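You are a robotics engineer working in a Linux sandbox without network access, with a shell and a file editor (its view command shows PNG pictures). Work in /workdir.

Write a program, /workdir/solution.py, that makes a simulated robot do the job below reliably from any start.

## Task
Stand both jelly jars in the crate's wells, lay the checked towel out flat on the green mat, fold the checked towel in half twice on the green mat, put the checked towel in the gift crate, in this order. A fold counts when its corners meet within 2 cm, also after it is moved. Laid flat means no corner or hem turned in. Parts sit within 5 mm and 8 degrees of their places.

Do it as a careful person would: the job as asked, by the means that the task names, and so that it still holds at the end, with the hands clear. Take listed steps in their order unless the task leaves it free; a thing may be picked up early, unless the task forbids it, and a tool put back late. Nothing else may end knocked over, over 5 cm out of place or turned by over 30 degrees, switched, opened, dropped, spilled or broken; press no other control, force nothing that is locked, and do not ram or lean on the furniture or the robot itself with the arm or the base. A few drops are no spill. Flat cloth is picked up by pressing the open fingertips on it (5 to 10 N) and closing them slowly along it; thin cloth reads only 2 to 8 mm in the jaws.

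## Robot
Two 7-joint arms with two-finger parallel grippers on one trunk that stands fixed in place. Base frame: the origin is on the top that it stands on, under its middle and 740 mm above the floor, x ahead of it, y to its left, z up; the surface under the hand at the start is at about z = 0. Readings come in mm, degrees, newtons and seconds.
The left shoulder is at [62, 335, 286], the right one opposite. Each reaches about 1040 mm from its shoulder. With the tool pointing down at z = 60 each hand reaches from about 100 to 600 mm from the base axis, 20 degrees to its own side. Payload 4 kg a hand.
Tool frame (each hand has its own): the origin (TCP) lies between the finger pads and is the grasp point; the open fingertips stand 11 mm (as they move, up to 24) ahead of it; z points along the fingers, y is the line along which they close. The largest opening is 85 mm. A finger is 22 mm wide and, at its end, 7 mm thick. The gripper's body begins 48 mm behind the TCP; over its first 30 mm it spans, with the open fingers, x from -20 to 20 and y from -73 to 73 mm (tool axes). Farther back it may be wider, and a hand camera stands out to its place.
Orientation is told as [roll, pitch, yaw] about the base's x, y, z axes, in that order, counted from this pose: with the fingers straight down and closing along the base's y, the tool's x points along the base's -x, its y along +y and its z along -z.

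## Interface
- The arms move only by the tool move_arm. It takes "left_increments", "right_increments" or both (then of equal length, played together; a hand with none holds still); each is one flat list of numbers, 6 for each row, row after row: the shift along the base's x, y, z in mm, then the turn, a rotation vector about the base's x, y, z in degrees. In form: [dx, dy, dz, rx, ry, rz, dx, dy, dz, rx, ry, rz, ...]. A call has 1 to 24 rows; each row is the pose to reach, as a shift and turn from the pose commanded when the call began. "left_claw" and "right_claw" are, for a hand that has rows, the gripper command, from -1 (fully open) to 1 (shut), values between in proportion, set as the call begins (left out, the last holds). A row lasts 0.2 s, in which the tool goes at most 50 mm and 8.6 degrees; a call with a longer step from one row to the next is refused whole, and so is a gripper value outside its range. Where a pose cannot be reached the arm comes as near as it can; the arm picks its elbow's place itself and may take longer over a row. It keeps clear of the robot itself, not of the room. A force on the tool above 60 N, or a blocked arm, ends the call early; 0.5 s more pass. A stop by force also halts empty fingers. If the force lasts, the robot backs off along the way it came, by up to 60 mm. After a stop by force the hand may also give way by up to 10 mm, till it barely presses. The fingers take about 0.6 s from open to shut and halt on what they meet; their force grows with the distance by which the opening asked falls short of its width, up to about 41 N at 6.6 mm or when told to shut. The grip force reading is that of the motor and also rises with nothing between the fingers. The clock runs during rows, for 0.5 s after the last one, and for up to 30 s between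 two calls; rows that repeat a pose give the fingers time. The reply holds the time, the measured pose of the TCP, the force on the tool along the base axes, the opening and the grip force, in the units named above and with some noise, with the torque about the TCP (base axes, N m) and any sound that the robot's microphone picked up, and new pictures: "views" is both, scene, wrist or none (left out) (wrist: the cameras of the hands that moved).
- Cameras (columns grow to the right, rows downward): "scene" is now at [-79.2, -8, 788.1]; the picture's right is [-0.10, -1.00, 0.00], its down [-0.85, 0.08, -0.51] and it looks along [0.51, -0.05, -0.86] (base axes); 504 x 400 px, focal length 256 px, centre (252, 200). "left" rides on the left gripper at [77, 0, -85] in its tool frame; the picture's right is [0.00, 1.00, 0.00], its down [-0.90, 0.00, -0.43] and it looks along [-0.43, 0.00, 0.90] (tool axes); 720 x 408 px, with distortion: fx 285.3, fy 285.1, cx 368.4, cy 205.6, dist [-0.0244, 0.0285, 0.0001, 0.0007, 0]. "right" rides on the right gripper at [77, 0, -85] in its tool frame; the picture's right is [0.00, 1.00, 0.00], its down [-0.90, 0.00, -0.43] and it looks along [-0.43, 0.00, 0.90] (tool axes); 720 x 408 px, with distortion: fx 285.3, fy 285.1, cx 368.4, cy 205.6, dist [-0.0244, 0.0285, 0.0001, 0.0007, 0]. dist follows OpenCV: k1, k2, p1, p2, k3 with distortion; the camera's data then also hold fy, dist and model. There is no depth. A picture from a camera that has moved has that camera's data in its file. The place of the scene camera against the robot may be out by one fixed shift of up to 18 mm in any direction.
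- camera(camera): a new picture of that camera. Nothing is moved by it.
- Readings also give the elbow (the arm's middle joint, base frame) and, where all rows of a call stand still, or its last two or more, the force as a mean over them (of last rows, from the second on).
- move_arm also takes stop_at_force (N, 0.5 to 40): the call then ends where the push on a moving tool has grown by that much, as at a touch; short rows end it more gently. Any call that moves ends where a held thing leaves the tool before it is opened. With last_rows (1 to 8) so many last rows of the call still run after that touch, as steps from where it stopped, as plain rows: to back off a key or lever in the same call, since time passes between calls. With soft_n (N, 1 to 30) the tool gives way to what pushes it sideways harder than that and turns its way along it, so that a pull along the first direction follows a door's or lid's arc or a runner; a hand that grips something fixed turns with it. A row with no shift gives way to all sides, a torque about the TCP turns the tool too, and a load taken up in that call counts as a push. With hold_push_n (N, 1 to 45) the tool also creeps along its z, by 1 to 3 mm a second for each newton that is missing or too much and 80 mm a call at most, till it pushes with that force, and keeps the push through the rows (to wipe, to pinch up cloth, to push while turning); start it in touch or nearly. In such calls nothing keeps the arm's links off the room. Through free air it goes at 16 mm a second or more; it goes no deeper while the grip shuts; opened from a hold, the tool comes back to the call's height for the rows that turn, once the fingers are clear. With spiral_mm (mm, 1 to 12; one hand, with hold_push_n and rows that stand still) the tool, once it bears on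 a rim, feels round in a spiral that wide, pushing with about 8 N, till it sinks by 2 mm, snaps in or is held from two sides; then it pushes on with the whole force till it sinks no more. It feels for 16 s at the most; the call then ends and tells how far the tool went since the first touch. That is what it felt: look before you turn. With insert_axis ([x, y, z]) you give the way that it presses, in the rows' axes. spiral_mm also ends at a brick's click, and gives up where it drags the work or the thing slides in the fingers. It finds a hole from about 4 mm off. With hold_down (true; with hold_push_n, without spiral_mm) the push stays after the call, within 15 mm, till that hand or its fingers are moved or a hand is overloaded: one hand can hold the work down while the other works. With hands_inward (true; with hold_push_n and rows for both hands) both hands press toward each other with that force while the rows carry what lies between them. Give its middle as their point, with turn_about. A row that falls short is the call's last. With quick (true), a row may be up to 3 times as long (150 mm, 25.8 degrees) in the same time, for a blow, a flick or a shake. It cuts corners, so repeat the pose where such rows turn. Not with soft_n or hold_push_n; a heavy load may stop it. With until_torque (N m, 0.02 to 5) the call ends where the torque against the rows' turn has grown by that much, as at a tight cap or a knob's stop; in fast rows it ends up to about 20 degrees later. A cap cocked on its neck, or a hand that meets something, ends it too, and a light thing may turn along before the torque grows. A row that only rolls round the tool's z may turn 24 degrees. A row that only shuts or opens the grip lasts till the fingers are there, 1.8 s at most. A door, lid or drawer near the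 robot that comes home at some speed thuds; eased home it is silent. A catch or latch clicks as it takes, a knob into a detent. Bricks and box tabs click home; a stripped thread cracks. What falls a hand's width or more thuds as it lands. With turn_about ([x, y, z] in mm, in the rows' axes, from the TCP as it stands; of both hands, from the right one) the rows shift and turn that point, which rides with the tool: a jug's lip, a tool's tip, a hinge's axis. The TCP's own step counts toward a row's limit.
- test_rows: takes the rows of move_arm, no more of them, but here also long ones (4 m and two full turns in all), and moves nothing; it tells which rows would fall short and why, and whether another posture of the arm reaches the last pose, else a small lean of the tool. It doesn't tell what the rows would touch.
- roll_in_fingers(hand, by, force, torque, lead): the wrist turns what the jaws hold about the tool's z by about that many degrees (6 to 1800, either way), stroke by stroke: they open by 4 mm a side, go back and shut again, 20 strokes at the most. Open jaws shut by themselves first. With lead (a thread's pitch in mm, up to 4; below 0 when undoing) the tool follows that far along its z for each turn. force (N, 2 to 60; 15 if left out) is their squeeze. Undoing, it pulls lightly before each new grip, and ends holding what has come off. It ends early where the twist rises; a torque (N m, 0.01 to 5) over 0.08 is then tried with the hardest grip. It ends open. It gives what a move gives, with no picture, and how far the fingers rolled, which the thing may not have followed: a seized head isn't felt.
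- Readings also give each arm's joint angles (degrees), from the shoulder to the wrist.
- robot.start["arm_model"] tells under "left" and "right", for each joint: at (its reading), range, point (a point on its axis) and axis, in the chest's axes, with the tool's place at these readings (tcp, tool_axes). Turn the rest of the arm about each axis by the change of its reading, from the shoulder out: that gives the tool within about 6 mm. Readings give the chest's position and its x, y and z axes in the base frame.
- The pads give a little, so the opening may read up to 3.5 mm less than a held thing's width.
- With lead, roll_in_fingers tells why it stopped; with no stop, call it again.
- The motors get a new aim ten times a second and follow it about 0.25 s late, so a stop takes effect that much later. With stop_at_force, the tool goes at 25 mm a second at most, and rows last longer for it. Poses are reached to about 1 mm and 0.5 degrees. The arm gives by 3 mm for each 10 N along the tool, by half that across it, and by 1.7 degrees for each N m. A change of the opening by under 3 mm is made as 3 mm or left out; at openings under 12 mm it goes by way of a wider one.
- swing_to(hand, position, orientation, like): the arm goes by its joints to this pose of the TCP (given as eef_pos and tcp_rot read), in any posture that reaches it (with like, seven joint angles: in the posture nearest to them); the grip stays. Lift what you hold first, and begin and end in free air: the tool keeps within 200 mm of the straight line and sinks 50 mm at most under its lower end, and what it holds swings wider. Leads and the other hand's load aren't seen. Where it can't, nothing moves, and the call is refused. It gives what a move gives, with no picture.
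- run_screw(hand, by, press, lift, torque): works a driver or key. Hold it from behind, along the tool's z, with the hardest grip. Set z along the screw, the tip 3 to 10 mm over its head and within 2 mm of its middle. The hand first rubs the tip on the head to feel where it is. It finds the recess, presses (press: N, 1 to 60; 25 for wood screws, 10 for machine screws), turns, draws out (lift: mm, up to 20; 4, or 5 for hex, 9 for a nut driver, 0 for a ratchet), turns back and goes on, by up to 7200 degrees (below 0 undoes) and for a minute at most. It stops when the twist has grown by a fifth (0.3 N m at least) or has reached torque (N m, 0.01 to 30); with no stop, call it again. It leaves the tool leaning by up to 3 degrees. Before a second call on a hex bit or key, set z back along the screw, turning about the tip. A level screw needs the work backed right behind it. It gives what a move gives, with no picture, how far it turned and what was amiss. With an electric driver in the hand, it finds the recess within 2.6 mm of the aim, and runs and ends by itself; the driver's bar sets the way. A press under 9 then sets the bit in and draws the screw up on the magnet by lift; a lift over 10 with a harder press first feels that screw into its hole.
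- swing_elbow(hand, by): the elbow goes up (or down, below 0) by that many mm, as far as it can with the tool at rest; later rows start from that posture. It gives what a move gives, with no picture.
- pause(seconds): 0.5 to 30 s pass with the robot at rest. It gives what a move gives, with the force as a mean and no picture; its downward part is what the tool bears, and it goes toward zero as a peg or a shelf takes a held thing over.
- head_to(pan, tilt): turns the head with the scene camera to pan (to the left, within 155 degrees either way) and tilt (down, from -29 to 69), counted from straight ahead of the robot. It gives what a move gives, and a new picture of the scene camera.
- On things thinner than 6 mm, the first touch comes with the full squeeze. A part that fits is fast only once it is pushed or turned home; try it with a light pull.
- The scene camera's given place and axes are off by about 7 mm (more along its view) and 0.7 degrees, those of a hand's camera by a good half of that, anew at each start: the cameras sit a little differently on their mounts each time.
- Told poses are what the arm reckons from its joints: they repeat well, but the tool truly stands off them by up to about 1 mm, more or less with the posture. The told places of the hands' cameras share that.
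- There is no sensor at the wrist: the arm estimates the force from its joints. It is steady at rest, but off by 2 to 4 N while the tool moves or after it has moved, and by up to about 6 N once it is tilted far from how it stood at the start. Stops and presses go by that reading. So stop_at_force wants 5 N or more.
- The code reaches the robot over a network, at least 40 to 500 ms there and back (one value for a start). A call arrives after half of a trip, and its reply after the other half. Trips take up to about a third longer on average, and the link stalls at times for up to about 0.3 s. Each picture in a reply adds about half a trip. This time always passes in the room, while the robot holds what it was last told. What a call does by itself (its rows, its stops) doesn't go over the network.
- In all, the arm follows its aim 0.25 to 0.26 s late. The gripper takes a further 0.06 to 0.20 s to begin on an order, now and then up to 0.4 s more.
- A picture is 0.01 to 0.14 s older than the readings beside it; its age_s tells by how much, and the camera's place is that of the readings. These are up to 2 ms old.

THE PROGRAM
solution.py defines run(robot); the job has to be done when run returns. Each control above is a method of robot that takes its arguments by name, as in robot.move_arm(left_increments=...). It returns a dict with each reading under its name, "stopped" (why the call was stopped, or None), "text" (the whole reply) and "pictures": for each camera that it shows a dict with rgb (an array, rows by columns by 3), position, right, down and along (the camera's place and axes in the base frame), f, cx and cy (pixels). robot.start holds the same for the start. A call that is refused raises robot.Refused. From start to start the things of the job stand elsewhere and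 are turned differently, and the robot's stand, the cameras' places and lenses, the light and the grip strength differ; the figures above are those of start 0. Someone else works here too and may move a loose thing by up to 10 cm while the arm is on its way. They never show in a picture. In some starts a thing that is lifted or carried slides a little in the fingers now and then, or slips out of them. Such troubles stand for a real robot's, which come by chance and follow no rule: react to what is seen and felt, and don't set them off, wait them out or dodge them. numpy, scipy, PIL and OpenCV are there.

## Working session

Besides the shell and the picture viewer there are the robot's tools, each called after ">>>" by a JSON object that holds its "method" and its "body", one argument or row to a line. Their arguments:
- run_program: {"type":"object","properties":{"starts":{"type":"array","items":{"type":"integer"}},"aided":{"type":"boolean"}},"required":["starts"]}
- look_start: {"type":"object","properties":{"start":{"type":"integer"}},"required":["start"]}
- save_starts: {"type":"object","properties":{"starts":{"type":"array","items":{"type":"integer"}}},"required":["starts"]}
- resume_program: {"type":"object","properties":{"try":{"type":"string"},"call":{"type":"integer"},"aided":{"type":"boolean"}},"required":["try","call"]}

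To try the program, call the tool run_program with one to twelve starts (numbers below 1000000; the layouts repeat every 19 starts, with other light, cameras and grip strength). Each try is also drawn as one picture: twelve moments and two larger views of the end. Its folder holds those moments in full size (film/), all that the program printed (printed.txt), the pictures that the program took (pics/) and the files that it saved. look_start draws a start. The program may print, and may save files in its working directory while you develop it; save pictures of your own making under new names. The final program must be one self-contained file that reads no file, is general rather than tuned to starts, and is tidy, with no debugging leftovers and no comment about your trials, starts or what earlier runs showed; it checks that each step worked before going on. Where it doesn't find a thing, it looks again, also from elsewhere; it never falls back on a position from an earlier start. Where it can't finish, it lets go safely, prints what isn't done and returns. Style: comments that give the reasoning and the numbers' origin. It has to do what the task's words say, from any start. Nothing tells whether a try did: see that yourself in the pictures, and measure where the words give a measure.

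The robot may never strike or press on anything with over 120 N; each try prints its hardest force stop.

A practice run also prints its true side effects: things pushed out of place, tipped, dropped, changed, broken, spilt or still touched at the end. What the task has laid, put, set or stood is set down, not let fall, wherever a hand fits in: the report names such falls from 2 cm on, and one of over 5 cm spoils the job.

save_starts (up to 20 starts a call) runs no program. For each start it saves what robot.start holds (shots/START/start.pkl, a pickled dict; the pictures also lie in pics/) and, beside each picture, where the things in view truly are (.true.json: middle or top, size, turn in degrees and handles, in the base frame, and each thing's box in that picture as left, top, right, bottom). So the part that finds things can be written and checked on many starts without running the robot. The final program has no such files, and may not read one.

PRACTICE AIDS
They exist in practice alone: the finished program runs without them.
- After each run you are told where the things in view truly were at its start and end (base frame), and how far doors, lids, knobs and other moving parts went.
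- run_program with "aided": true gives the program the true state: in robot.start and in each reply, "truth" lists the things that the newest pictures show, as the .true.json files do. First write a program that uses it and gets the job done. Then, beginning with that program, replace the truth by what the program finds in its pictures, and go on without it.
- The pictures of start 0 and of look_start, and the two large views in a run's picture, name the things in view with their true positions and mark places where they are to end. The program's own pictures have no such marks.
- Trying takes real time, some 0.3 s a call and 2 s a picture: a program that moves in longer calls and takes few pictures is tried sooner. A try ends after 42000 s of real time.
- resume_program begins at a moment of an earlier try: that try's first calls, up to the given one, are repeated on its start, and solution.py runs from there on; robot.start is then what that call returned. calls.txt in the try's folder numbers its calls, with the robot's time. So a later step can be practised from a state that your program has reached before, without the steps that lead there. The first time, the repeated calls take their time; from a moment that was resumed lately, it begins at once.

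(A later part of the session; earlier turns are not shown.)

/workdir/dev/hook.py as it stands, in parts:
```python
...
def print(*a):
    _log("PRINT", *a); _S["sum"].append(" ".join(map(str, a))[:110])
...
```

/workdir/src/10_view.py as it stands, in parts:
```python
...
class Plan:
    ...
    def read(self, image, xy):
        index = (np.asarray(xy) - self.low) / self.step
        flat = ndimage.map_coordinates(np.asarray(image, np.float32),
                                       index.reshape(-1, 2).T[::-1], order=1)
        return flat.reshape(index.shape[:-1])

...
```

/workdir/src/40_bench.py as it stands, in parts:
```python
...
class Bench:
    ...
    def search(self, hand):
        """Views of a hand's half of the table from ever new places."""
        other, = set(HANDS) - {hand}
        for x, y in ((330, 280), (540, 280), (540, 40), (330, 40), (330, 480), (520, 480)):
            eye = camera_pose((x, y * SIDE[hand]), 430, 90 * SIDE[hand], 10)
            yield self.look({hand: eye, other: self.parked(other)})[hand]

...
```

```bash
cd /workdir && cat > dev/lg.py <<'E'
import sys,re
# lg.py pattern maxlines run...
for run in sys.argv[3:]:
    print('==',run); n=0
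    for l in open(f'/workdir/runs/{run}/log.txt').read().split('\n'):
        if re.search(sys.argv[1],l):
            l=re.sub(r'\s+',' ',l); l=l.replace('[ ','[').replace(' ]',']').replace(', ',',').replace('array','').replace("'",'').replace('-0. ','0 ').replace('. ',' ').replace('_claw','')
            print(l[:250]); n+=1
            if n>=int(sys.argv[2]): break
E
python3 dev/lg.py 'NOTE|seat|pick' 22 006_start1 006_start7; python3 dev/lg.py 'NOTE s[ue]' 3 006_start{0,3,9,14,5,10,15,4,11,6}
```

```text
== 006_start1
NOTE survey [np.float64(196.0),np.float64(103.0)] [284.1 -220.5 0.] [302.1 184.6 -0.] {left: ([2.6,0.3,-3.6,0 ,0.2,0.1]),right: ([-3 ,1.6,3.4,0 ,-0.3,0.3])}
5 stand_both.pick t 18.2 {left: -1.0} l:[537 322.4 159.8 178.9 0.1 -0.] F[-0.1,0.6,-0.7] w85.2
6 stand_both.pick t 20.1 {left: -1.0} l:[536.7 323.8 86.2 178.4 0 -0.1] F[-0.1,0.4,0.8] w85.2
7 stand_both.pick t 23.1 {stop_at_force: 12} l:[536.7 323.9 41.2 178.4 0 -0.1] F[1.0,1.2,-1.4] w85.2
8 stand_both.pick t 25.2 {left: 1.0} l:[537 323.6 41.1 178.7 -0.1 0.] F[1.7,1.4,-1.0] w55.7
9 stand_both.seat t 26.5 l:[537.1 323.2 94.8 178.7 0 -0.] F[-1.0,0.5,-2.1] w55.7
10 stand_both.seat t 28.6 l:[438.4 117.6 95.4 179.8 -0.2 0.1] F[-0.4,-0.4,-0.5] w55.7
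11 stand_both.seat t 30.0 l:[439.3 117.9 93.2 179.9 -0.2 0.3] F[0.5,0.0,-0.1] w55.7
NOTE seat 0 crate [309.6 183.7 -0.1] held [1 -0.2]
12 stand_both.seat t 32.4 {stop_at_force: 8} STOP stopped in row 4 (left hand): the force on the tool changed l:[445.4 116.4 80.9 179.9 0.4 -0.3] F[-1.2,-0.7,-1.8] w55.7
13 stand_both.seat t 38.5 {hold_push_n: 8,spiral_mm: 8,insert_axis: [0,0,-1]} STOP stopped in row 4 (left hand): it sank and bears again,or is l:[442.2 116 46.2 179.8 -1.2 -0.1] F[-0.4,1.3,-2.9] w55.7
16 stand_both.pick t 46.7 {left: -1.0} l:[447.6 370.9 160 185.3 -0.2 0.1] F[0.9,0.6,-1.4] w84.7
17 stand_both.pick t 48.5 {left: -1.0} l:[446.8 372.8 85.8 185.8 0.1 0.] F[-0.1,2.2,-0.9] w84.7
18 stand_both.pick t 51.7 {stop_at_force: 12} l:[446.7 368.1 41 185 0.1 0.] F[0.5,1.0,1.3] w84.7
19 stand_both.pick t 53.8 {left: 1.0} l:[446.8 368.5 41.5 185 0 -0.1] F[0.4,1.6,1.0] w55.2
20 stand_both.seat t 55.0 l:[446.9 368.2 95 184.9 0 -0.1] F[0.4,0.2,-4.6] w55.2
21 stand_both.seat t 56.6 l:[439.7 250.8 95.9 179.8 0 -0.1] F[1.2,-0.9,-3.5] w55.2
22 stand_both.seat t 57.9 l:[440 252.5 93.6 180.3 -0.1 -0.] F[1.7,-1.1,-3.2] w55.2
NOTE seat 1 crate [310.6 184.4 -0.] held [-0.2 0.]
23 stand_both.seat t 60.1 {stop_at_force: 8} STOP stopped in row 4 (left hand): the force on the tool changed l:[446.4 251 81.4 179.8 -0.1 -0.5] F[-0.4,-1.5,-1.9] w55.2
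24 stand_both.seat t 76.2 {hold_push_n: 8,spiral_mm: 8,insert_axis: [0,0,-1]} STOP stopped in row 4 (left hand): it sank and bears again,or is l:[442.5 246.2 71.7 181.6 -1.2 -0.3] F[0.9,-0.1,-2.0] w55.2
== 006_start7
NOTE survey [np.float64(185.0),np.float64(121.0)] [284.9 -269.9 -0.] [303.1 135.6 -0.] {left: ([0.5,0.6,-3.4,0.2,-0.2,0.]),right: ([-0.6,0 ,4.5,-0.3,-0.1,-0.2])}
6 stand_both.pick t 21.7 {left: -1.0} l:[473.4 343.1 159.6 181.2 -0.2 -0.1] F[1.0,0.0,0.2] w85.2
7 stand_both.pick t 23.0 {left: -1.0} l:[473 343.8 86.4 181.1 0.2 -0.1] F[-0.1,-0.4,-0.5] w85.2
8 stand_both.pick t 25.6 {stop_at_force: 12} l:[473.6 342 40.8 181.2 0.1 -0.1] F[0.1,0.3,0.6] w85.2
9 stand_both.pick t 27.4 {left: 1.0} l:[473.5 341.8 40.8 181.3 0.2 0.2] F[0.1,0.6,-0.5] w55.7
10 stand_both.seat t 28.5 l:[473.3 341.9 95 180.9 0 0.2] F[0.1,-0.3,-2.4] w55.7
11 stand_both.seat t 30.5 l:[439.5 68 94.1 180 0 0.2] F[-1.0,-0.2,-1.8] w55.7
12 stand_both.seat t 31.4 l:[439.9 69.2 93.6 180 0.5 0.3] F[-0.7,-0.1,-2.5] w55.7
NOTE seat 0 crate [310.8 135.3 -0.1] held [-0.2 -0.8]
13 stand_both.seat t 33.2 {stop_at_force: 8} STOP stopped in row 5 (left hand): the force on the tool changed l:[446.7 67.1 80.5 180 0 0.3] F[0.2,0.1,-1.2] w55.7
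14 stand_both.seat t 45.5 {hold_push_n: 8,spiral_mm: 8,insert_axis: [0,0,-1]} STOP stopped in row 4 (left hand): it sank and bears again,or is l:[439.2 65.7 70.4 180.2 -1.2 -0.3] F[0.6,0.3,-1.9] w55.7
23 stand_both.pick t 72.4 {left: -1.0} l:[278.2 344.1 160.3 182.4 8 0.3] F[0.6,0.5,-0.9] w84.7
24 stand_both.pick t 73.8 {left: -1.0} l:[277.9 342.2 85.9 182.3 8.1 0.4] F[0.1,-0.1,0.0] w84.7
25 stand_both.pick t 76.5 {stop_at_force: 12} l:[277 344 40.7 182.3 8 0.4] F[0.5,-0.2,-0.6] w84.7
26 stand_both.pick t 78.2 {left: 1.0} l:[277.1 343.9 40.6 181.8 8 0.3] F[0.2,-0.7,-1.1] w54.7
27 stand_both.seat t 79.2 l:[276.7 343.6 95.1 181.9 8.1 0.3] F[0.3,0.5,-3.6] w54.7
28 stand_both.seat t 81.4 l:[436.6 77.5 94.7 180.4 8.2 -2.5] F[-6.1,15.9,4.5] w54.7
== 006_start0
NOTE survey [np.float64(156.0),np.float64(83.0)] [284.8 -220 0.1] [302.3 185 0.1] {left: ([3 ,3.6,9.8,0.4,0.1,-0.2]),right: ([3.5,0.4,-3.7,-0.4,0.1,0.2])}
NOTE seat 0 crate [308.4 184.5 0.] held []
NOTE seat 1 crate [308.9 185.1 -0.1] held [0 1.2]
== 006_start3
NOTE survey [np.float64(141.0),np.float64(103.0)] [284.6 -219.7 0.] [302.9 185.5 0.] {left: ([-0.1,1.4,-0.2,0.3,-0.3,0.]),right: ([0 ,-0.8,2.6,0.2,-0.3,0.3])}
NOTE seat 0 crate [309.8 184.2 -0.1] held [0 -1.]
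== 006_start9
NOTE survey [np.float64(156.0),np.float64(99.0)] [283.7 -219.7 -0.] [301.9 185 -0.] {left: ([-1.2,0.6,-5.4,0.3,0 ,-0.2]),right: ([-2.4,2.9,2.1,-0.5,0 ,0.2])}
NOTE seat 0 crate [309.2 184.7 -0.1] held [1 -0.8]
NOTE seat 1 crate [312.5 184.5 0.2] held [-0.8 0.2]
== 006_start14
NOTE survey [np.float64(189.0),np.float64(74.0)] [234.8 -269.4 -0.1] [253.7 135.9 -0.] {left: ([0.9,-0.9,2.1,0.4,-0.4,-0.1]),right: ([4.6,2.5,-6.3,-0.1,0 ,0.])}
NOTE seat 0 crate [261.6 135.6 -0.1] held []
NOTE seat 0 crate [263.6 135.6 -0.2] held []
== 006_start5
NOTE survey [np.float64(145.0),np.float64(70.0)] [285 -219.8 0.1] [302.8 185.6 0.1] {left: ([2.3,2.8,5.6,0.3,0.2,0.4]),right: ([-0.3,-0.5,4.7,-0.1,-0.5,0.5])}
NOTE seat 0 crate [308.8 184.3 0.1] held [-0.5 -1.]
NOTE seat 1 crate [313.6 184.4 0.4] held [-0.8 0.]
== 006_start10
NOTE survey [np.float64(148.0),np.float64(97.0)] [285 -319.1 0.] [302.8 85.4 0.] {left: ([-1.3,0.5,-2.3,0.2,0.1,0.]),right: ([2.3,1.2,5.7,-0.2,0.4,-0.])}
NOTE seat 0 crate [302.1 85 -0.1] held [1.2 -0.3]
NOTE seat 1 crate [310.1 84.8 -0.] held [0.2 0.2]
== 006_start15
NOTE survey [np.float64(158.0),np.float64(97.0)] [285.5 -220.7 0.1] [302.5 184.6 0.2] {left: ([-0.7,1.5,0.4,0 ,0.1,0.6]),right: ([0.2,4.1,4.5,0.2,0 ,-0.1])}
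NOTE seat 0 crate [308.6 182.6 0.1] held []
NOTE seat 1 crate [313.4 183.8 0.1] held []
== 006_start4
NOTE survey [np.float64(184.0),np.float64(114.0)] [284.7 -270.7 0.1] [302.3 134.8 0.1] {left: ([-0.5,-1.2,-0.4,-0.1,0.4,-0.2]),right: ([4 ,1.5,-2 ,0.1,0.1,0.])}
NOTE seat 0 crate [309.6 134.5 0.] held [-1.5 -0.2]
NOTE seat 0 crate [318.3 131.6 0.7] held []
== 006_start11
NOTE survey [np.float64(176.0),np.float64(82.0)] [234.9 -269.4 0.1] [252.4 135.6 0.1] {left: ([1.5,1.7,2.3,-0.2,0.1,0.1]),right: ([3.7,4.5,0.7,0.2,-0.3,0.2])}
NOTE seat 0 crate [259.2 134.4 0.] held []
NOTE seat 1 crate [264.8 135.6 0.2] held []
== 006_start6
NOTE survey [np.float64(149.0),np.float64(96.0)] [284.8 -221.8 0.3] [301.2 184.2 0.3] {left: ([2 ,4.8,8.9,0 ,0.1,0.2]),right: ([0.2,5.2,-1.7,-0.2,-0.3,0.2])}
NOTE seat 0 crate [307.3 183.8 0.2] held [0.8 -3.]
NOTE seat 1 crate [312.1 180.4 0.8] held []
```

```bash
cd /workdir && grep -n -B4 -A3 "held thing left" runs/006_start0/log.txt runs/006_start6/log.txt | grep -v PRINT | sed 's/  */ /g; s/runs.006_//; s/.log.txt//' | cut -c1-230; python3 dev/lg.py '^(5[5-9]|[678][0-9]) |NOTE (op|span)|TOWEL' 60 006_start0 | tail -36
```

```text
start0-23-19 stand_both.pick t 50.2 {'left_claw': -1.0} l:[437.1 355.5 86.3 183.4 0.1 0. ] F[0.3, 0.4, -0.9] w85.0
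start0-24-20 stand_both.pick t 53.0 {'stop_at_force': 12} l:[442.3 355.6 40.4 182.9 -0. -0. ] F[-0.7, 0.8, 0.1] w85.0
start0-25-21 stand_both.pick t 54.9 {'left_claw': 1.0} l:[442. 355.7 40.4 183. -0. -0. ] F[-1.2, -0.3, 0.4] w55.8
start0-26-22 stand_both.seat t 56.0 l:[442.5 355.5 95.2 183. 0. -0.1] F[-0.6, -0.3, -5.1] w55.8
start0:27:23 stand_both.seat t 57.4 STOP stopped in row 3 (left hand): the held thing left the tool; l:[438.5 252. 93.6 180.2 0. -0.1] F[-1.4, 1.5, -0.8] w15.2
start0-29-24 stand_both t 59.5 {'left_claw': -1.0} l:[438.6 252. 93.6 180.2 0. -0.1] F[-1.6, 0.6, -0.2] w85.0
start0-30-25 take_stock.look t 61.8 {'left_claw': -1.0, 'right_claw': -1.0} l:[400.2 246.4 299.1 180.3 -12.2 0. ] F[-0.7, 0.9, -0.3] w85.0 r:[ 420.3 -379.9 259.8 -90. -0.1 -0.1] F[-0.5, -0.8, 0.8] w85.0
start0-31-26 stand_both.pick t 64.8 {'left_claw': -1.0} l:[440.6 333.4 159.2 179.6 0.3 0.1] F[-1.3, 1.0, 0.6] w85.0
--
start6-26-22 stand_both.pick t 57.0 {'left_claw': -1.0} l:[206.5 345.8 86.1 184.6 20.9 1.6] F[1.0, 1.3, 0.1] w85.1
start6-27-23 stand_both.pick t 59.6 {'stop_at_force': 12} l:[206.3 346.5 40.9 184.1 20.7 1.5] F[-0.1, 0.6, 1.0] w85.1
start6-28-24 stand_both.pick t 61.4 {'left_claw': 1.0} l:[206.5 346.1 41.1 184. 21.4 1.7] F[-0.6, -0.8, 0.8] w56.1
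start6-29-25 stand_both.seat t 62.5 l:[206.3 346.1 95.8 184. 21.4 1.5] F[0.2, 1.4, -3.5] w56.1
start6:30:26 stand_both.seat t 64.1 STOP stopped in row 5 (left hand): the held thing left the tool; l:[355.8 282.8 94.7 181.7 21.5 0.6] F[-0.7, 0.9, -0.6] w0.0
start6-32-27 stand_both t 66.0 {'left_claw': -1.0} l:[355.8 282.7 94.6 181.7 21.5 0.7] F[-0.7, 0.9, -0.7] w85.1
start6-33-28 take_stock.look t 68.4 {'left_claw': -1.0, 'right_claw': -1.0} l:[399.7 245.1 298.8 179.9 -12.2 0. ] F[1.0, 1.0, 0.0] w85.1 r:[ 419.6 -381.9 260.1 -90.3 -0. -0.1] F[-1.3, -0.4, 0.3] w85.1
start6-34-29 search.look t 72.6 {'left_claw': -1.0, 'right_claw': -1.0} l:[329.7 337. 309.3 90.2 -0. 9.8] F[-0.5, -0.2, 0.0] w85.1 r:[ 420.7 -382.1 260. -89.8 0. -0.1] F[-1.6, -0.5, 0.3] w85.1
NOTE option 117 [489.9 -210.] 0.0 [608.3 -405.2] 0.0 turn -51 way -1 drop 400.0 {left: ([497.4,-239.1,0 ,194.4,-14.5,-3.7]),right: ([618.9,-377.1,0 ,-20.6,0 ,-0.])} True
NOTE span 157.32642278994027 256.3253537125967 476.0
55 test every row is in reach
56 look_at_towel.look t 132.8 {right: -1.0,left: -1.0} l:[420.3 200.4 259.9 89.7 -0.1 0.] F[-1.8,1.1,0.0] w85.0 r:[253.3 -214.4 464.1 0.1 -3.8 -0.] F[-0.8,-0.5,0.0] w85.0
TOWEL 56 area 0.33 open 0.34 top 40.0 own [[237,-377,9],[154,-321,3],[194,-34,10],[185,-308,38]] d03 91 d12 290 d01 100 d23 276 dmax 346
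57 test every row is in reach
NOTE option 181 [190 -27.] 0.0 [183 -357.5] 0.0 turn -3 way -1 drop 400.0 {left: ([197.7,-56 ,0 ,194.9,0 ,-0.]),right: ([202.3,-334.5,0 ,-40.1,21.4,-18.])} True
58 lay_out.pinch t 138.0 {left: 0.06,right: 0.06} l:[197.6 -56.6 70.4 194.9 0.3 -0.1] F[-0.4,1.1,0.6] w40.6 r:[202.1 -335 69.8 -40 21.1 -18.1] F[-0.3,0.3,2.4] w40.6
59 lay_out.pinch t 139.3 {left: 0.06,right: 0.06} l:[198.3 -55.7 6.2 194.9 -0.2 -0.1] F[-0.9,1.8,1.5] w40.6 r:[202.8 -334.3 12.4 -40 21.6 -18.1] F[-1.2,-0.1,2.2] w40.6
60 lay_out.pinch t 141.2 {hold_push_n: 7} l:[202.1 -73.9 2.3 194.8 0 -0.2] F[-2.7,4.1,6.0] w41.0 r:[213.4 -317.4 8.3 -40 21.6 -18.] F[-3.4,-3.7,3.4] w41.0
61 lay_out.pinch t 147.6 {hold_push_n: 7,left: 1.0,right: 1.0} l:[204 -74.7 4.7 194.9 -0.3 -0.1] F[0.6,2.7,6.8] w3.1 r:[211.9 -317.2 13 -39.8 21.9 -18.2] F[-3.3,1.6,9.8] w7.0
62 lay_out.pinch t 149.4 l:[202.7 -74.4 25.2 194.9 -0.3 -0.1] F[0.1,0.9,-1.6] w3.1 r:[214.3 -318.3 24.2 -39.9 21.5 -18.1] F[-0.1,0.8,-0.4] w5.1
63 spread.lay_out t 153.6 l:[544.6 -61.6 413.2 192.2 -11.9 9.9] F[-1.3,2.3,-0.2] w3.1 r:[544.1 -302.9 415.6 -43 0.1 0.2] F[0.1,0.4,-1.0] w4.7
64 spread.lay_out t 157.8 {stop_at_force: 7} STOP stopped in row 18 (left hand): the force on the tool changed l:[544.3 12.5 413 192 -11.8 10.2] F[-2.4,-2.7,-1.2] w3.1 r:[545.1 -377.3 415.4 -43.1 0.1 0.] F[0.7,3.3,1.0] w4.7
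NOTE span 244.22674595400542 384.77728401780695 476.0
65 spread.lay_out t 162.4 l:[181.7 -18.1 8.8 192.3 -0.3 0.] F[-1.9,-0.4,0.9] w3.1 r:[178.3 -402.6 17.3 -42.5 18.7 -17.2] F[-2.3,6.0,23.5] w4.7
66 lay_out.smooth_out t 163.9 {hold_push_n: 5} l:[182.1 -18.3 6.3 192.3 -0.3 0.1] F[-1.8,-0.6,1.3] w3.1 r:[182.9 -406 18.8 -42.7 18.4 -17.] F[-0.4,4.3,6.3] w4.7
67 lay_out.smooth_out t 165.6 {hold_push_n: 5,left: -0.08,right: -0.08} l:[178.1 1.6 2.7 192.2 -0.2 -0.2] F[-1.0,1.0,0.9] w45.6 r:[170 -421.5 16.2 -42.8 18.3 -17.1] F[0.1,2.2,0.9] w46.4
68 lay_out.smooth_out t 167.6 l:[178.4 1.9 61.5 192.2 -0.2 -0.2] F[-0.9,0.6,-0.5] w45.6 r:[169.8 -421.6 60 -42.7 18.3 -16.9] F[0.7,-0.3,-1.1] w46.4
69 test every row is in reach
70 look_at_towel.look t 172.0 {right: -1.0,left: -1.0} l:[420.3 200.6 259.9 89.9 -0.1 -0.1] F[-2.2,0.2,0.1] w85.0 r:[452.4 -214.2 314.1 -0.1 25.7 0.2] F[-0.5,-0.6,0.5] w85.0
TOWEL 70 area 0.33 open 0.34 top 43.0 own [[221,-446,3],[219,-356,3],[166,9,5],[138,-267,3]] d03 197 d12 369 d01 90 d23 277 dmax 458
71 test left hand would fall short: row 4 (row 4: the arm would meet the other arm; short by 126.0 mm and 9.0 degrees; another posture of the arm reaches the last pose)
NOTE option 240 [221.3 -443.3] 0.0 [157.9 17.4] 0.0 turn 178 way -1 drop 297.0 {left: ([199.3,-423 ,0 ,47.3,17.6,19.1]),right: ([164.4,-11.9,0 ,-167.4,0 ,-0.])} False
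72 test left hand would fall short: row 3,4 (row 3: the arm would meet the other arm; short by 22.0 mm and 0.0 degrees; another posture of the arm reaches the last pose)
NOTE option 163 [281.8 -279.8] 0.0 [157.9 17.4] 0.0 turn 166 way -1 drop 400.0 {left: ([251.9,-277.8,0 ,86.1,0 ,0.]),right: ([164.4,-11.9,0 ,-167.4,0 ,-0.])} False
73 lay_out.drag_to_mat t 176.9 r:[419.9 -380.8 260.3 -89.9 -0.3 -0.3] F[0.8,1.3,2.5] w85.0
74 test every row is in reach
75 drag_to_mat.pinch t 181.1 {left: 0.06} l:[252 -277.7 70 86.3 0.2 0.1] F[-1.9,1.2,0.5] w39.8
76 drag_to_mat.pinch t 182.4 {left: 0.06} l:[251.3 -277.1 6.1 85.8 -0.1 -0.1] F[-1.0,1.4,-0.4] w39.8
77 drag_to_mat.pinch t 184.3 {hold_push_n: 7} l:[235.6 -277.3 3.5 85.8 -0.6 0.2] F[2.6,0.6,5.2] w40.6
78 drag_to_mat.pinch t 190.7 {hold_push_n: 7,left: 1.0} l:[232.1 -278.3 5.4 86 -0.2 0.1] F[-1.6,0.1,6.3] w2.7
79 drag_to_mat.pinch t 191.8 l:[231.9 -276 22.3 86.1 -0.1 -0.2] F[-0.4,-0.3,-0.9] w2.3
80 lay_out.drag_to_mat t 196.4 STOP stopped in row 20 (right hand): the force on the tool passed l:[377.2 -225.2 234.1 91.1 0 11.8] F[-3.8,0.4,-3.1] w2.3
81 spread.let_go t 197.7 STOP stopped in row 4 (right hand): the force on the tool passed l:[384.5 -240.4 192.9 88.9 -3.3 20.5] F[-1.4,2.0,-0.7] w2.3
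82 let_go t 199.2 STOP stopped in row 4 (right hand): the force on the tool passed l:[386.2 -255.1 151.6 88 -5 27.4] F[-2.5,1.8,-2.8] w2.3
```

```bash
cd /workdir && cat > dev/tm.py <<'E'
import sys,glob,cv2,numpy as np
# tm.py out scale run... : one row of towel looks per run
rows=[]; sc=float(sys.argv[2])
for r in sys.argv[3:]:
    ims=[cv2.resize(cv2.imread(f)[90:550,70:600],None,fx=sc,fy=sc,interpolation=cv2.INTER_AREA) for f in sorted(glob.glob(f'/workdir/runs/{r}/t[0-9]*.png'))]
    if ims: cv2.putText(ims[0],r[4:],(2,ims[0].shape[0]-6),0,.5,(0,255,255),1)
    n=int(2000/(530*sc))
    rows+=[ims[i:i+n] for i in range(0,len(ims),n)]
W=max(map(len,rows)); z=rows[0][0]*0
cv2.imwrite(sys.argv[1],np.vstack([np.hstack(r+[z]*(W-len(r))) for r in rows]))
E
python3 dev/tm.py view/a.png 0.9 006_start0 006_start5; python3 dev/lg.py 'NOTE (op|span|quad)|TOWEL|PRINT' 60 006_start5
```

```text
== 006_start5
PRINT Trying a jar again: stopped in row 4 (left hand): it sank and bears again,or is held from two sides; the commanded pose is now the measured one
PRINT Trying a jar again: stopped in row 4 (left hand): it sank and bears again,or is held from two sides; the commanded pose is now the measured one
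TOWEL 31 area 0.20 open 0.21 top 62.0 own [[662,-442,20],[566,-426,1],[465,-234,9],[634,-407,37]] d03 48 d12 217 d01 99 d23 243 dmax 287
NOTE quad [[497.0,-436.0],[669.0,-416.0],[640.0,-269.0],[452.0,-238.0]] sides [172.8 150.5 190.5 202.9] lacking [63.8 1.1 4 8.4] area 0.204
NOTE option 118 [667.9 -447.5] 0.0 [527.5 -264.5] 0.0 turn -55 way -1 drop 400.0 {left: ([521.8,-294 ,0 ,169.1,-21.6,4.2]),right: ([654.1,-420.9,0 ,-152.6,0 ,-0.])} True
NOTE span 151.5982017007711 417.0795973216627 476.0
TOWEL 46 area 0.45 open 0.46 top 42.0 own [[112,-320,3],[375,-247,3],[230,84,42],[322,-79,3]] d03 320 d12 363 d01 273 d23 191 dmax 423
NOTE quad [[131.0,-337.0],[414.0,-320.0],[203.0,64.0],[170.0,69.0]] sides [282.8 437.4 33.8 408.] lacking [1 79 9.5 11.5] area 0.452
NOTE option 518 [377.5 -250.4] 1.0 [320.6 -79.2] 0.0 turn -24 way 1 drop 400.0 {left: ([290.6,-80.3,0 ,92.3,0 ,0.]),right: ([361.3,-246.5,0 ,-103.6,0 ,-0.])} True
NOTE span 177.51522910591075 468.43328468146643 476.0
TOWEL 61 area 0.50 open 0.52 top 42.0 own [[253,-307,3],[453,-400,17],[234,-115,4],[464,9,3]] d03 380 d12 360 d01 221 d23 261 dmax 409
NOTE quad [[264.0,-409.0],[459.0,-415.0],[436.0,62.0],[234.0,-75.0]] sides [194.9 477.7 243.9 335.1] lacking [82 10.7 20.6 26.2] area 0.503
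NOTE option 615 [247.6 -309.8] 1.0 [462.6 10.8] 0.0 turn 26 way -1 drop 297.0 {left: ([436.1,-3.3,0 ,118 ,0 ,0.]),right: ([264.8,-304.5,0 ,-72.9,8.6,-27.7])} True
NOTE span 315.353264529791 365.0266021653924 476.0
TOWEL 75 area 0.39 open 0.38 top 44.0 own [[175,-408,4],[374,-320,12],[338,-134,3],[201,-10,3]] d03 399 d12 190 d01 218 d23 185 dmax 399
NOTE quad [[183.0,-424.0],[374.0,-347.0],[360.0,-65.0],[148.0,7.0]] sides [205.8 282.6 223.1 432.1] lacking [12.4 5.4 63.1 11.1] area 0.387
NOTE option 569 [339.3 -133.] 1.0 [174.4 -407.3] 0.0 turn 21 way 1 drop 400.0 {left: ([321.6,-132.6,0 ,88.6,0 ,0.]),right: ([197 ,-387.6,0 ,-48.9,17.1,-19.6])} True
NOTE span 258.4082182871575 469.9253654210141 476.0
TOWEL 89 area 0.47 open 0.48 top 26.0 own [[413,-520,1],[305,-345,11],[436,-27,3],[236,-137,3]] d03 422 d12 344 d01 206 d23 228 dmax 494
NOTE quad [[414.0,-541.0],[441.0,-532.0],[444.0,-16.0],[182.0,-23.0]] sides [28.8 515.7 262.2 568.2] lacking [2.4 1.2 10.1 124.5] area 0.472
NOTE option 684 [231.1 -136.1] 1.0 [403.1 -535.] 0.0 turn -26 way -1 drop 297.0 {left: ([247.8,-141.8,0 ,71.1,0 ,0.]),right: ([419.8,-510.1,0 ,-33.9,0 ,-0.])} True
NOTE span 383.5502736671886 413.19846638946444 476.0
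TOWEL 103 area 0.97 open 0.98 top 15.0 own [[174,-423,5],[456,-417,3],[461,10,13],[183,3,3]] d03 426 d12 427 d01 282 d23 278 dmax 520
NOTE quad [[165.0,-423.0],[460.0,-418.0],[467.0,13.0],[176.0,13.0]] sides [294.6 431.2 291.3 435.6] lacking [6.4 4.1 6.7 7.8] area 0.973
NOTE option 1314 [457.1 -422.6] 1.0 [462.9 14.8] 1.0 turn 1 way 1 drop 297.0 {left: ([451.3,2.4,0 ,137.1,0 ,0.]),right: ([445.7,-409.7,0 ,-138.5,0 ,-0.])} True
NOTE span 385.68780844872344 395.655520045038 403.98796352350314
TOWEL 117 area 0.97 open 0.97 top 15.0 own [[166,-419,9],[447,-418,3],[460,4,10],[187,-1,3]] d03 419 d12 422 d01 281 d23 273 dmax 515
NOTE quad [[159.0,-421.0],[460.0,-427.0],[460.0,15.0],[177.0,5.0]] sides [300.6 442.3 283.1 426.8] lacking [5 14.5 6 8.1] area 0.969
NOTE option 1214 [458.5 13.9] 1.0 [454.4 -427.9] 0.8473320267499036 turn 1 way 1 drop 297.0 {left: ([446.5,1.9,0 ,134.9,0 ,0.]),right: ([439.3,-410.7,0 ,-138.7,0 ,-0.])} True
NOTE span 386.8104731724373 394.8815943627084 400.65541653000986
PRINT Not done: the towel does not lie flat
```

View /workdir/view/a.png

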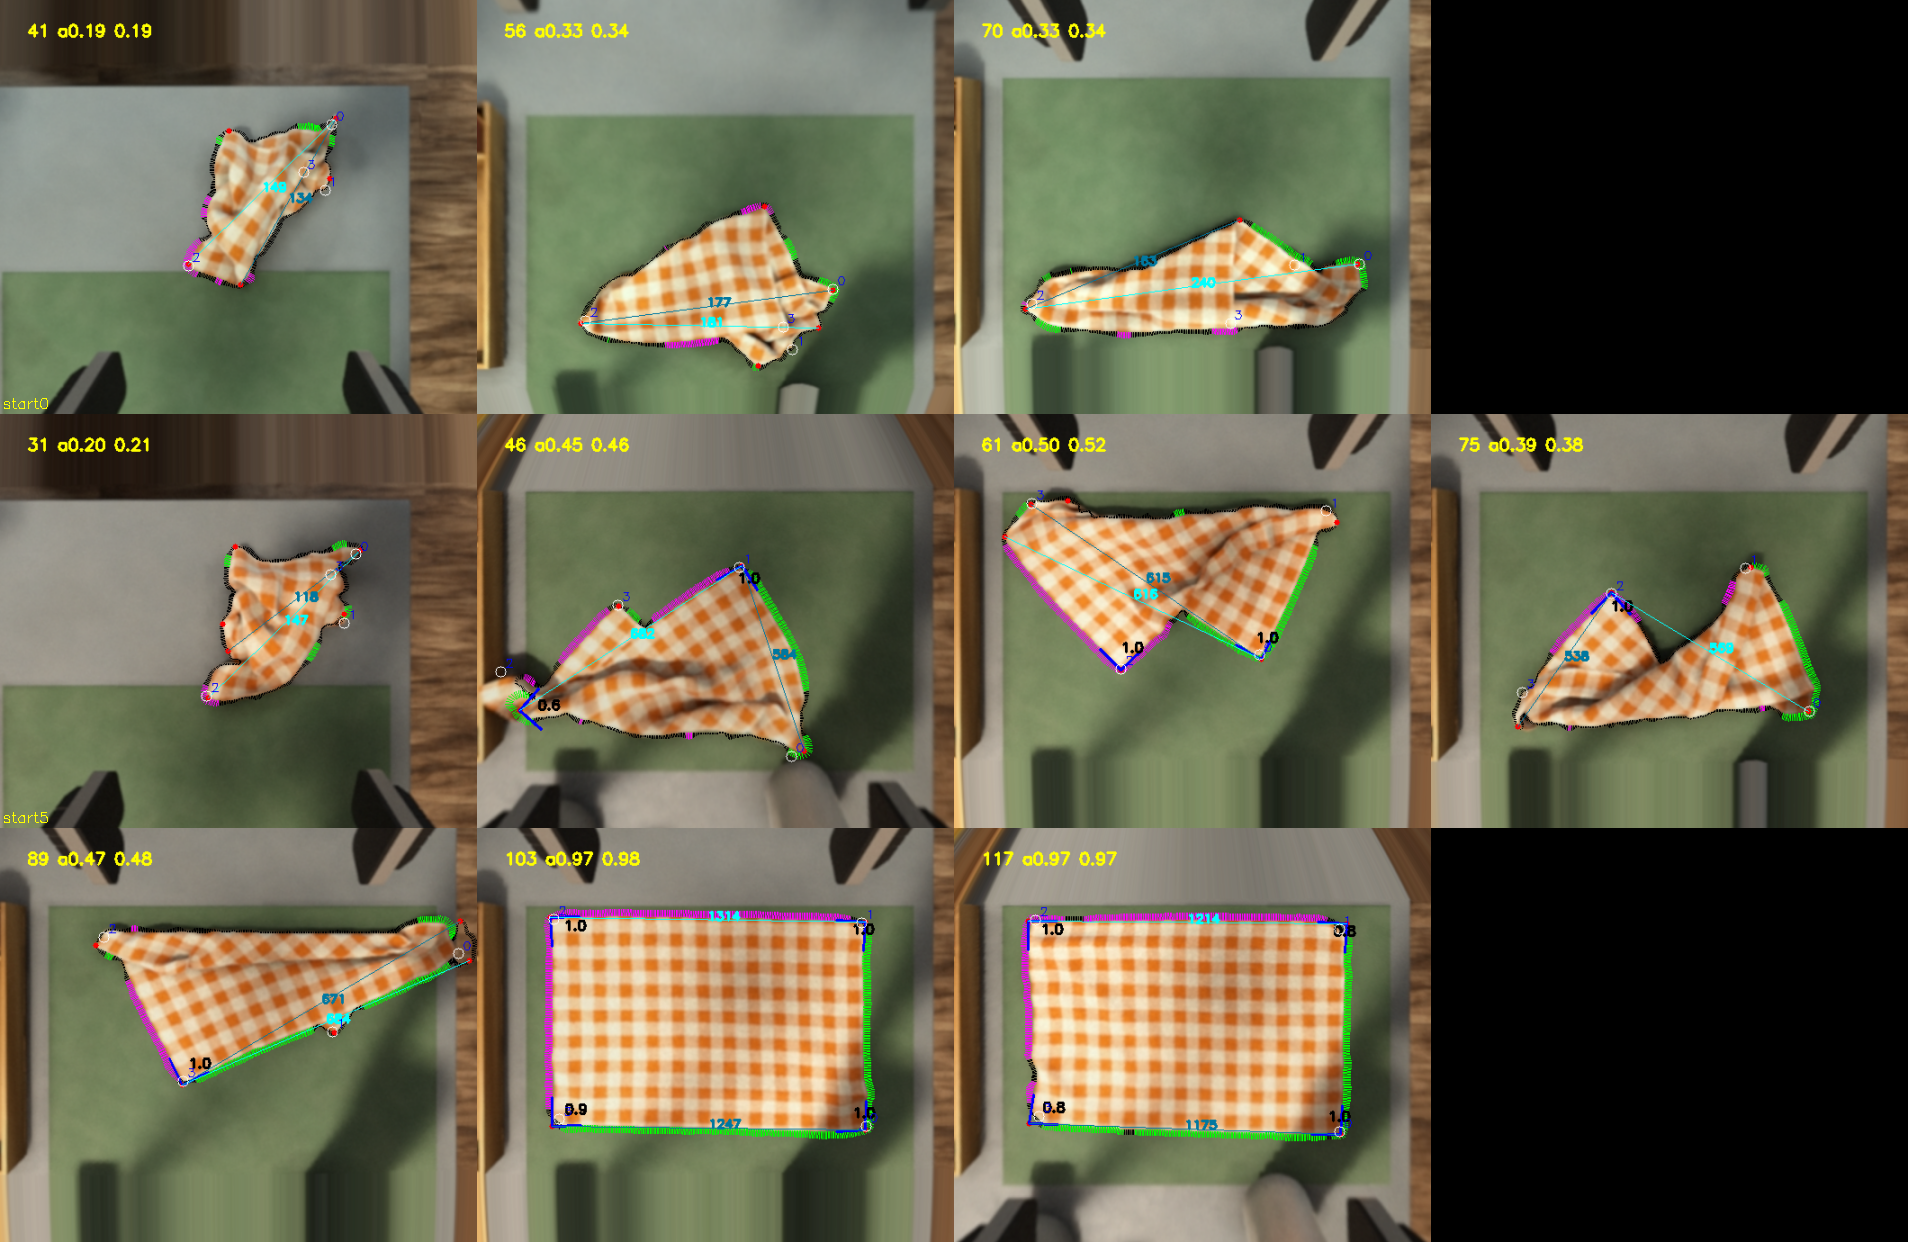

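```bash
cd /workdir; ls; ls src dev runs | head -100; wc -l src/*.py dev/*.py
```

```text
__pycache__
dev
pics
runs
shots
solution.py
src
start0
view
dev:
build.sh
draw.py
e1.py
e2.py
e3.py
e4.py
hook.py
kin.py
lg.py
m4.py
mock.py
mock2.py
mont.py
ov.py
ov2.py
s6.py
tcal.py
tcal2.py
tlid.py
tm.py
ttow.py
vl.py
xlib.py
ylib.py

runs:
002_start0
003_start0
003_start7
004_start1
004_start14
004_start16
004_start2
004_start6
004_start8
005_start0
005_start1
005_start10
005_start11
005_start14
005_start15
005_start3
005_start4
005_start5
005_start6
005_start7
005_start9
006_start0
006_start1
006_start10
006_start11
006_start14
006_start15
006_start3
006_start4
006_start5
006_start6
006_start7
006_start9

src:
00_head.py
10_view.py
15_kinds.py
20_towel.py
30_arms.py
40_bench.py
50_jars.py
60_cloth.py
70_run.py
    51 src/00_head.py
   246 src/10_view.py
     2 src/15_kinds.py
   189 src/20_towel.py
   152 src/30_arms.py
   120 src/40_bench.py
   151 src/50_jars.py
   393 src/60_cloth.py
    27 src/70_run.py
    17 dev/draw.py
    14 dev/e1.py
    26 dev/e2.py
    28 dev/e3.py
    69 dev/e4.py
    64 dev/hook.py
    31 dev/kin.py
     9 dev/lg.py
    11 dev/m4.py
    30 dev/mock.py
    60 dev/mock2.py
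    11 dev/mont.py
    16 dev/ov.py
    24 dev/ov2.py
    10 dev/s6.py
    23 dev/tcal.py
    22 dev/tcal2.py
    16 dev/tlid.py
    10 dev/tm.py
    13 dev/ttow.py
    12 dev/vl.py
    64 dev/xlib.py
    87 dev/ylib.py
  1998 total
```

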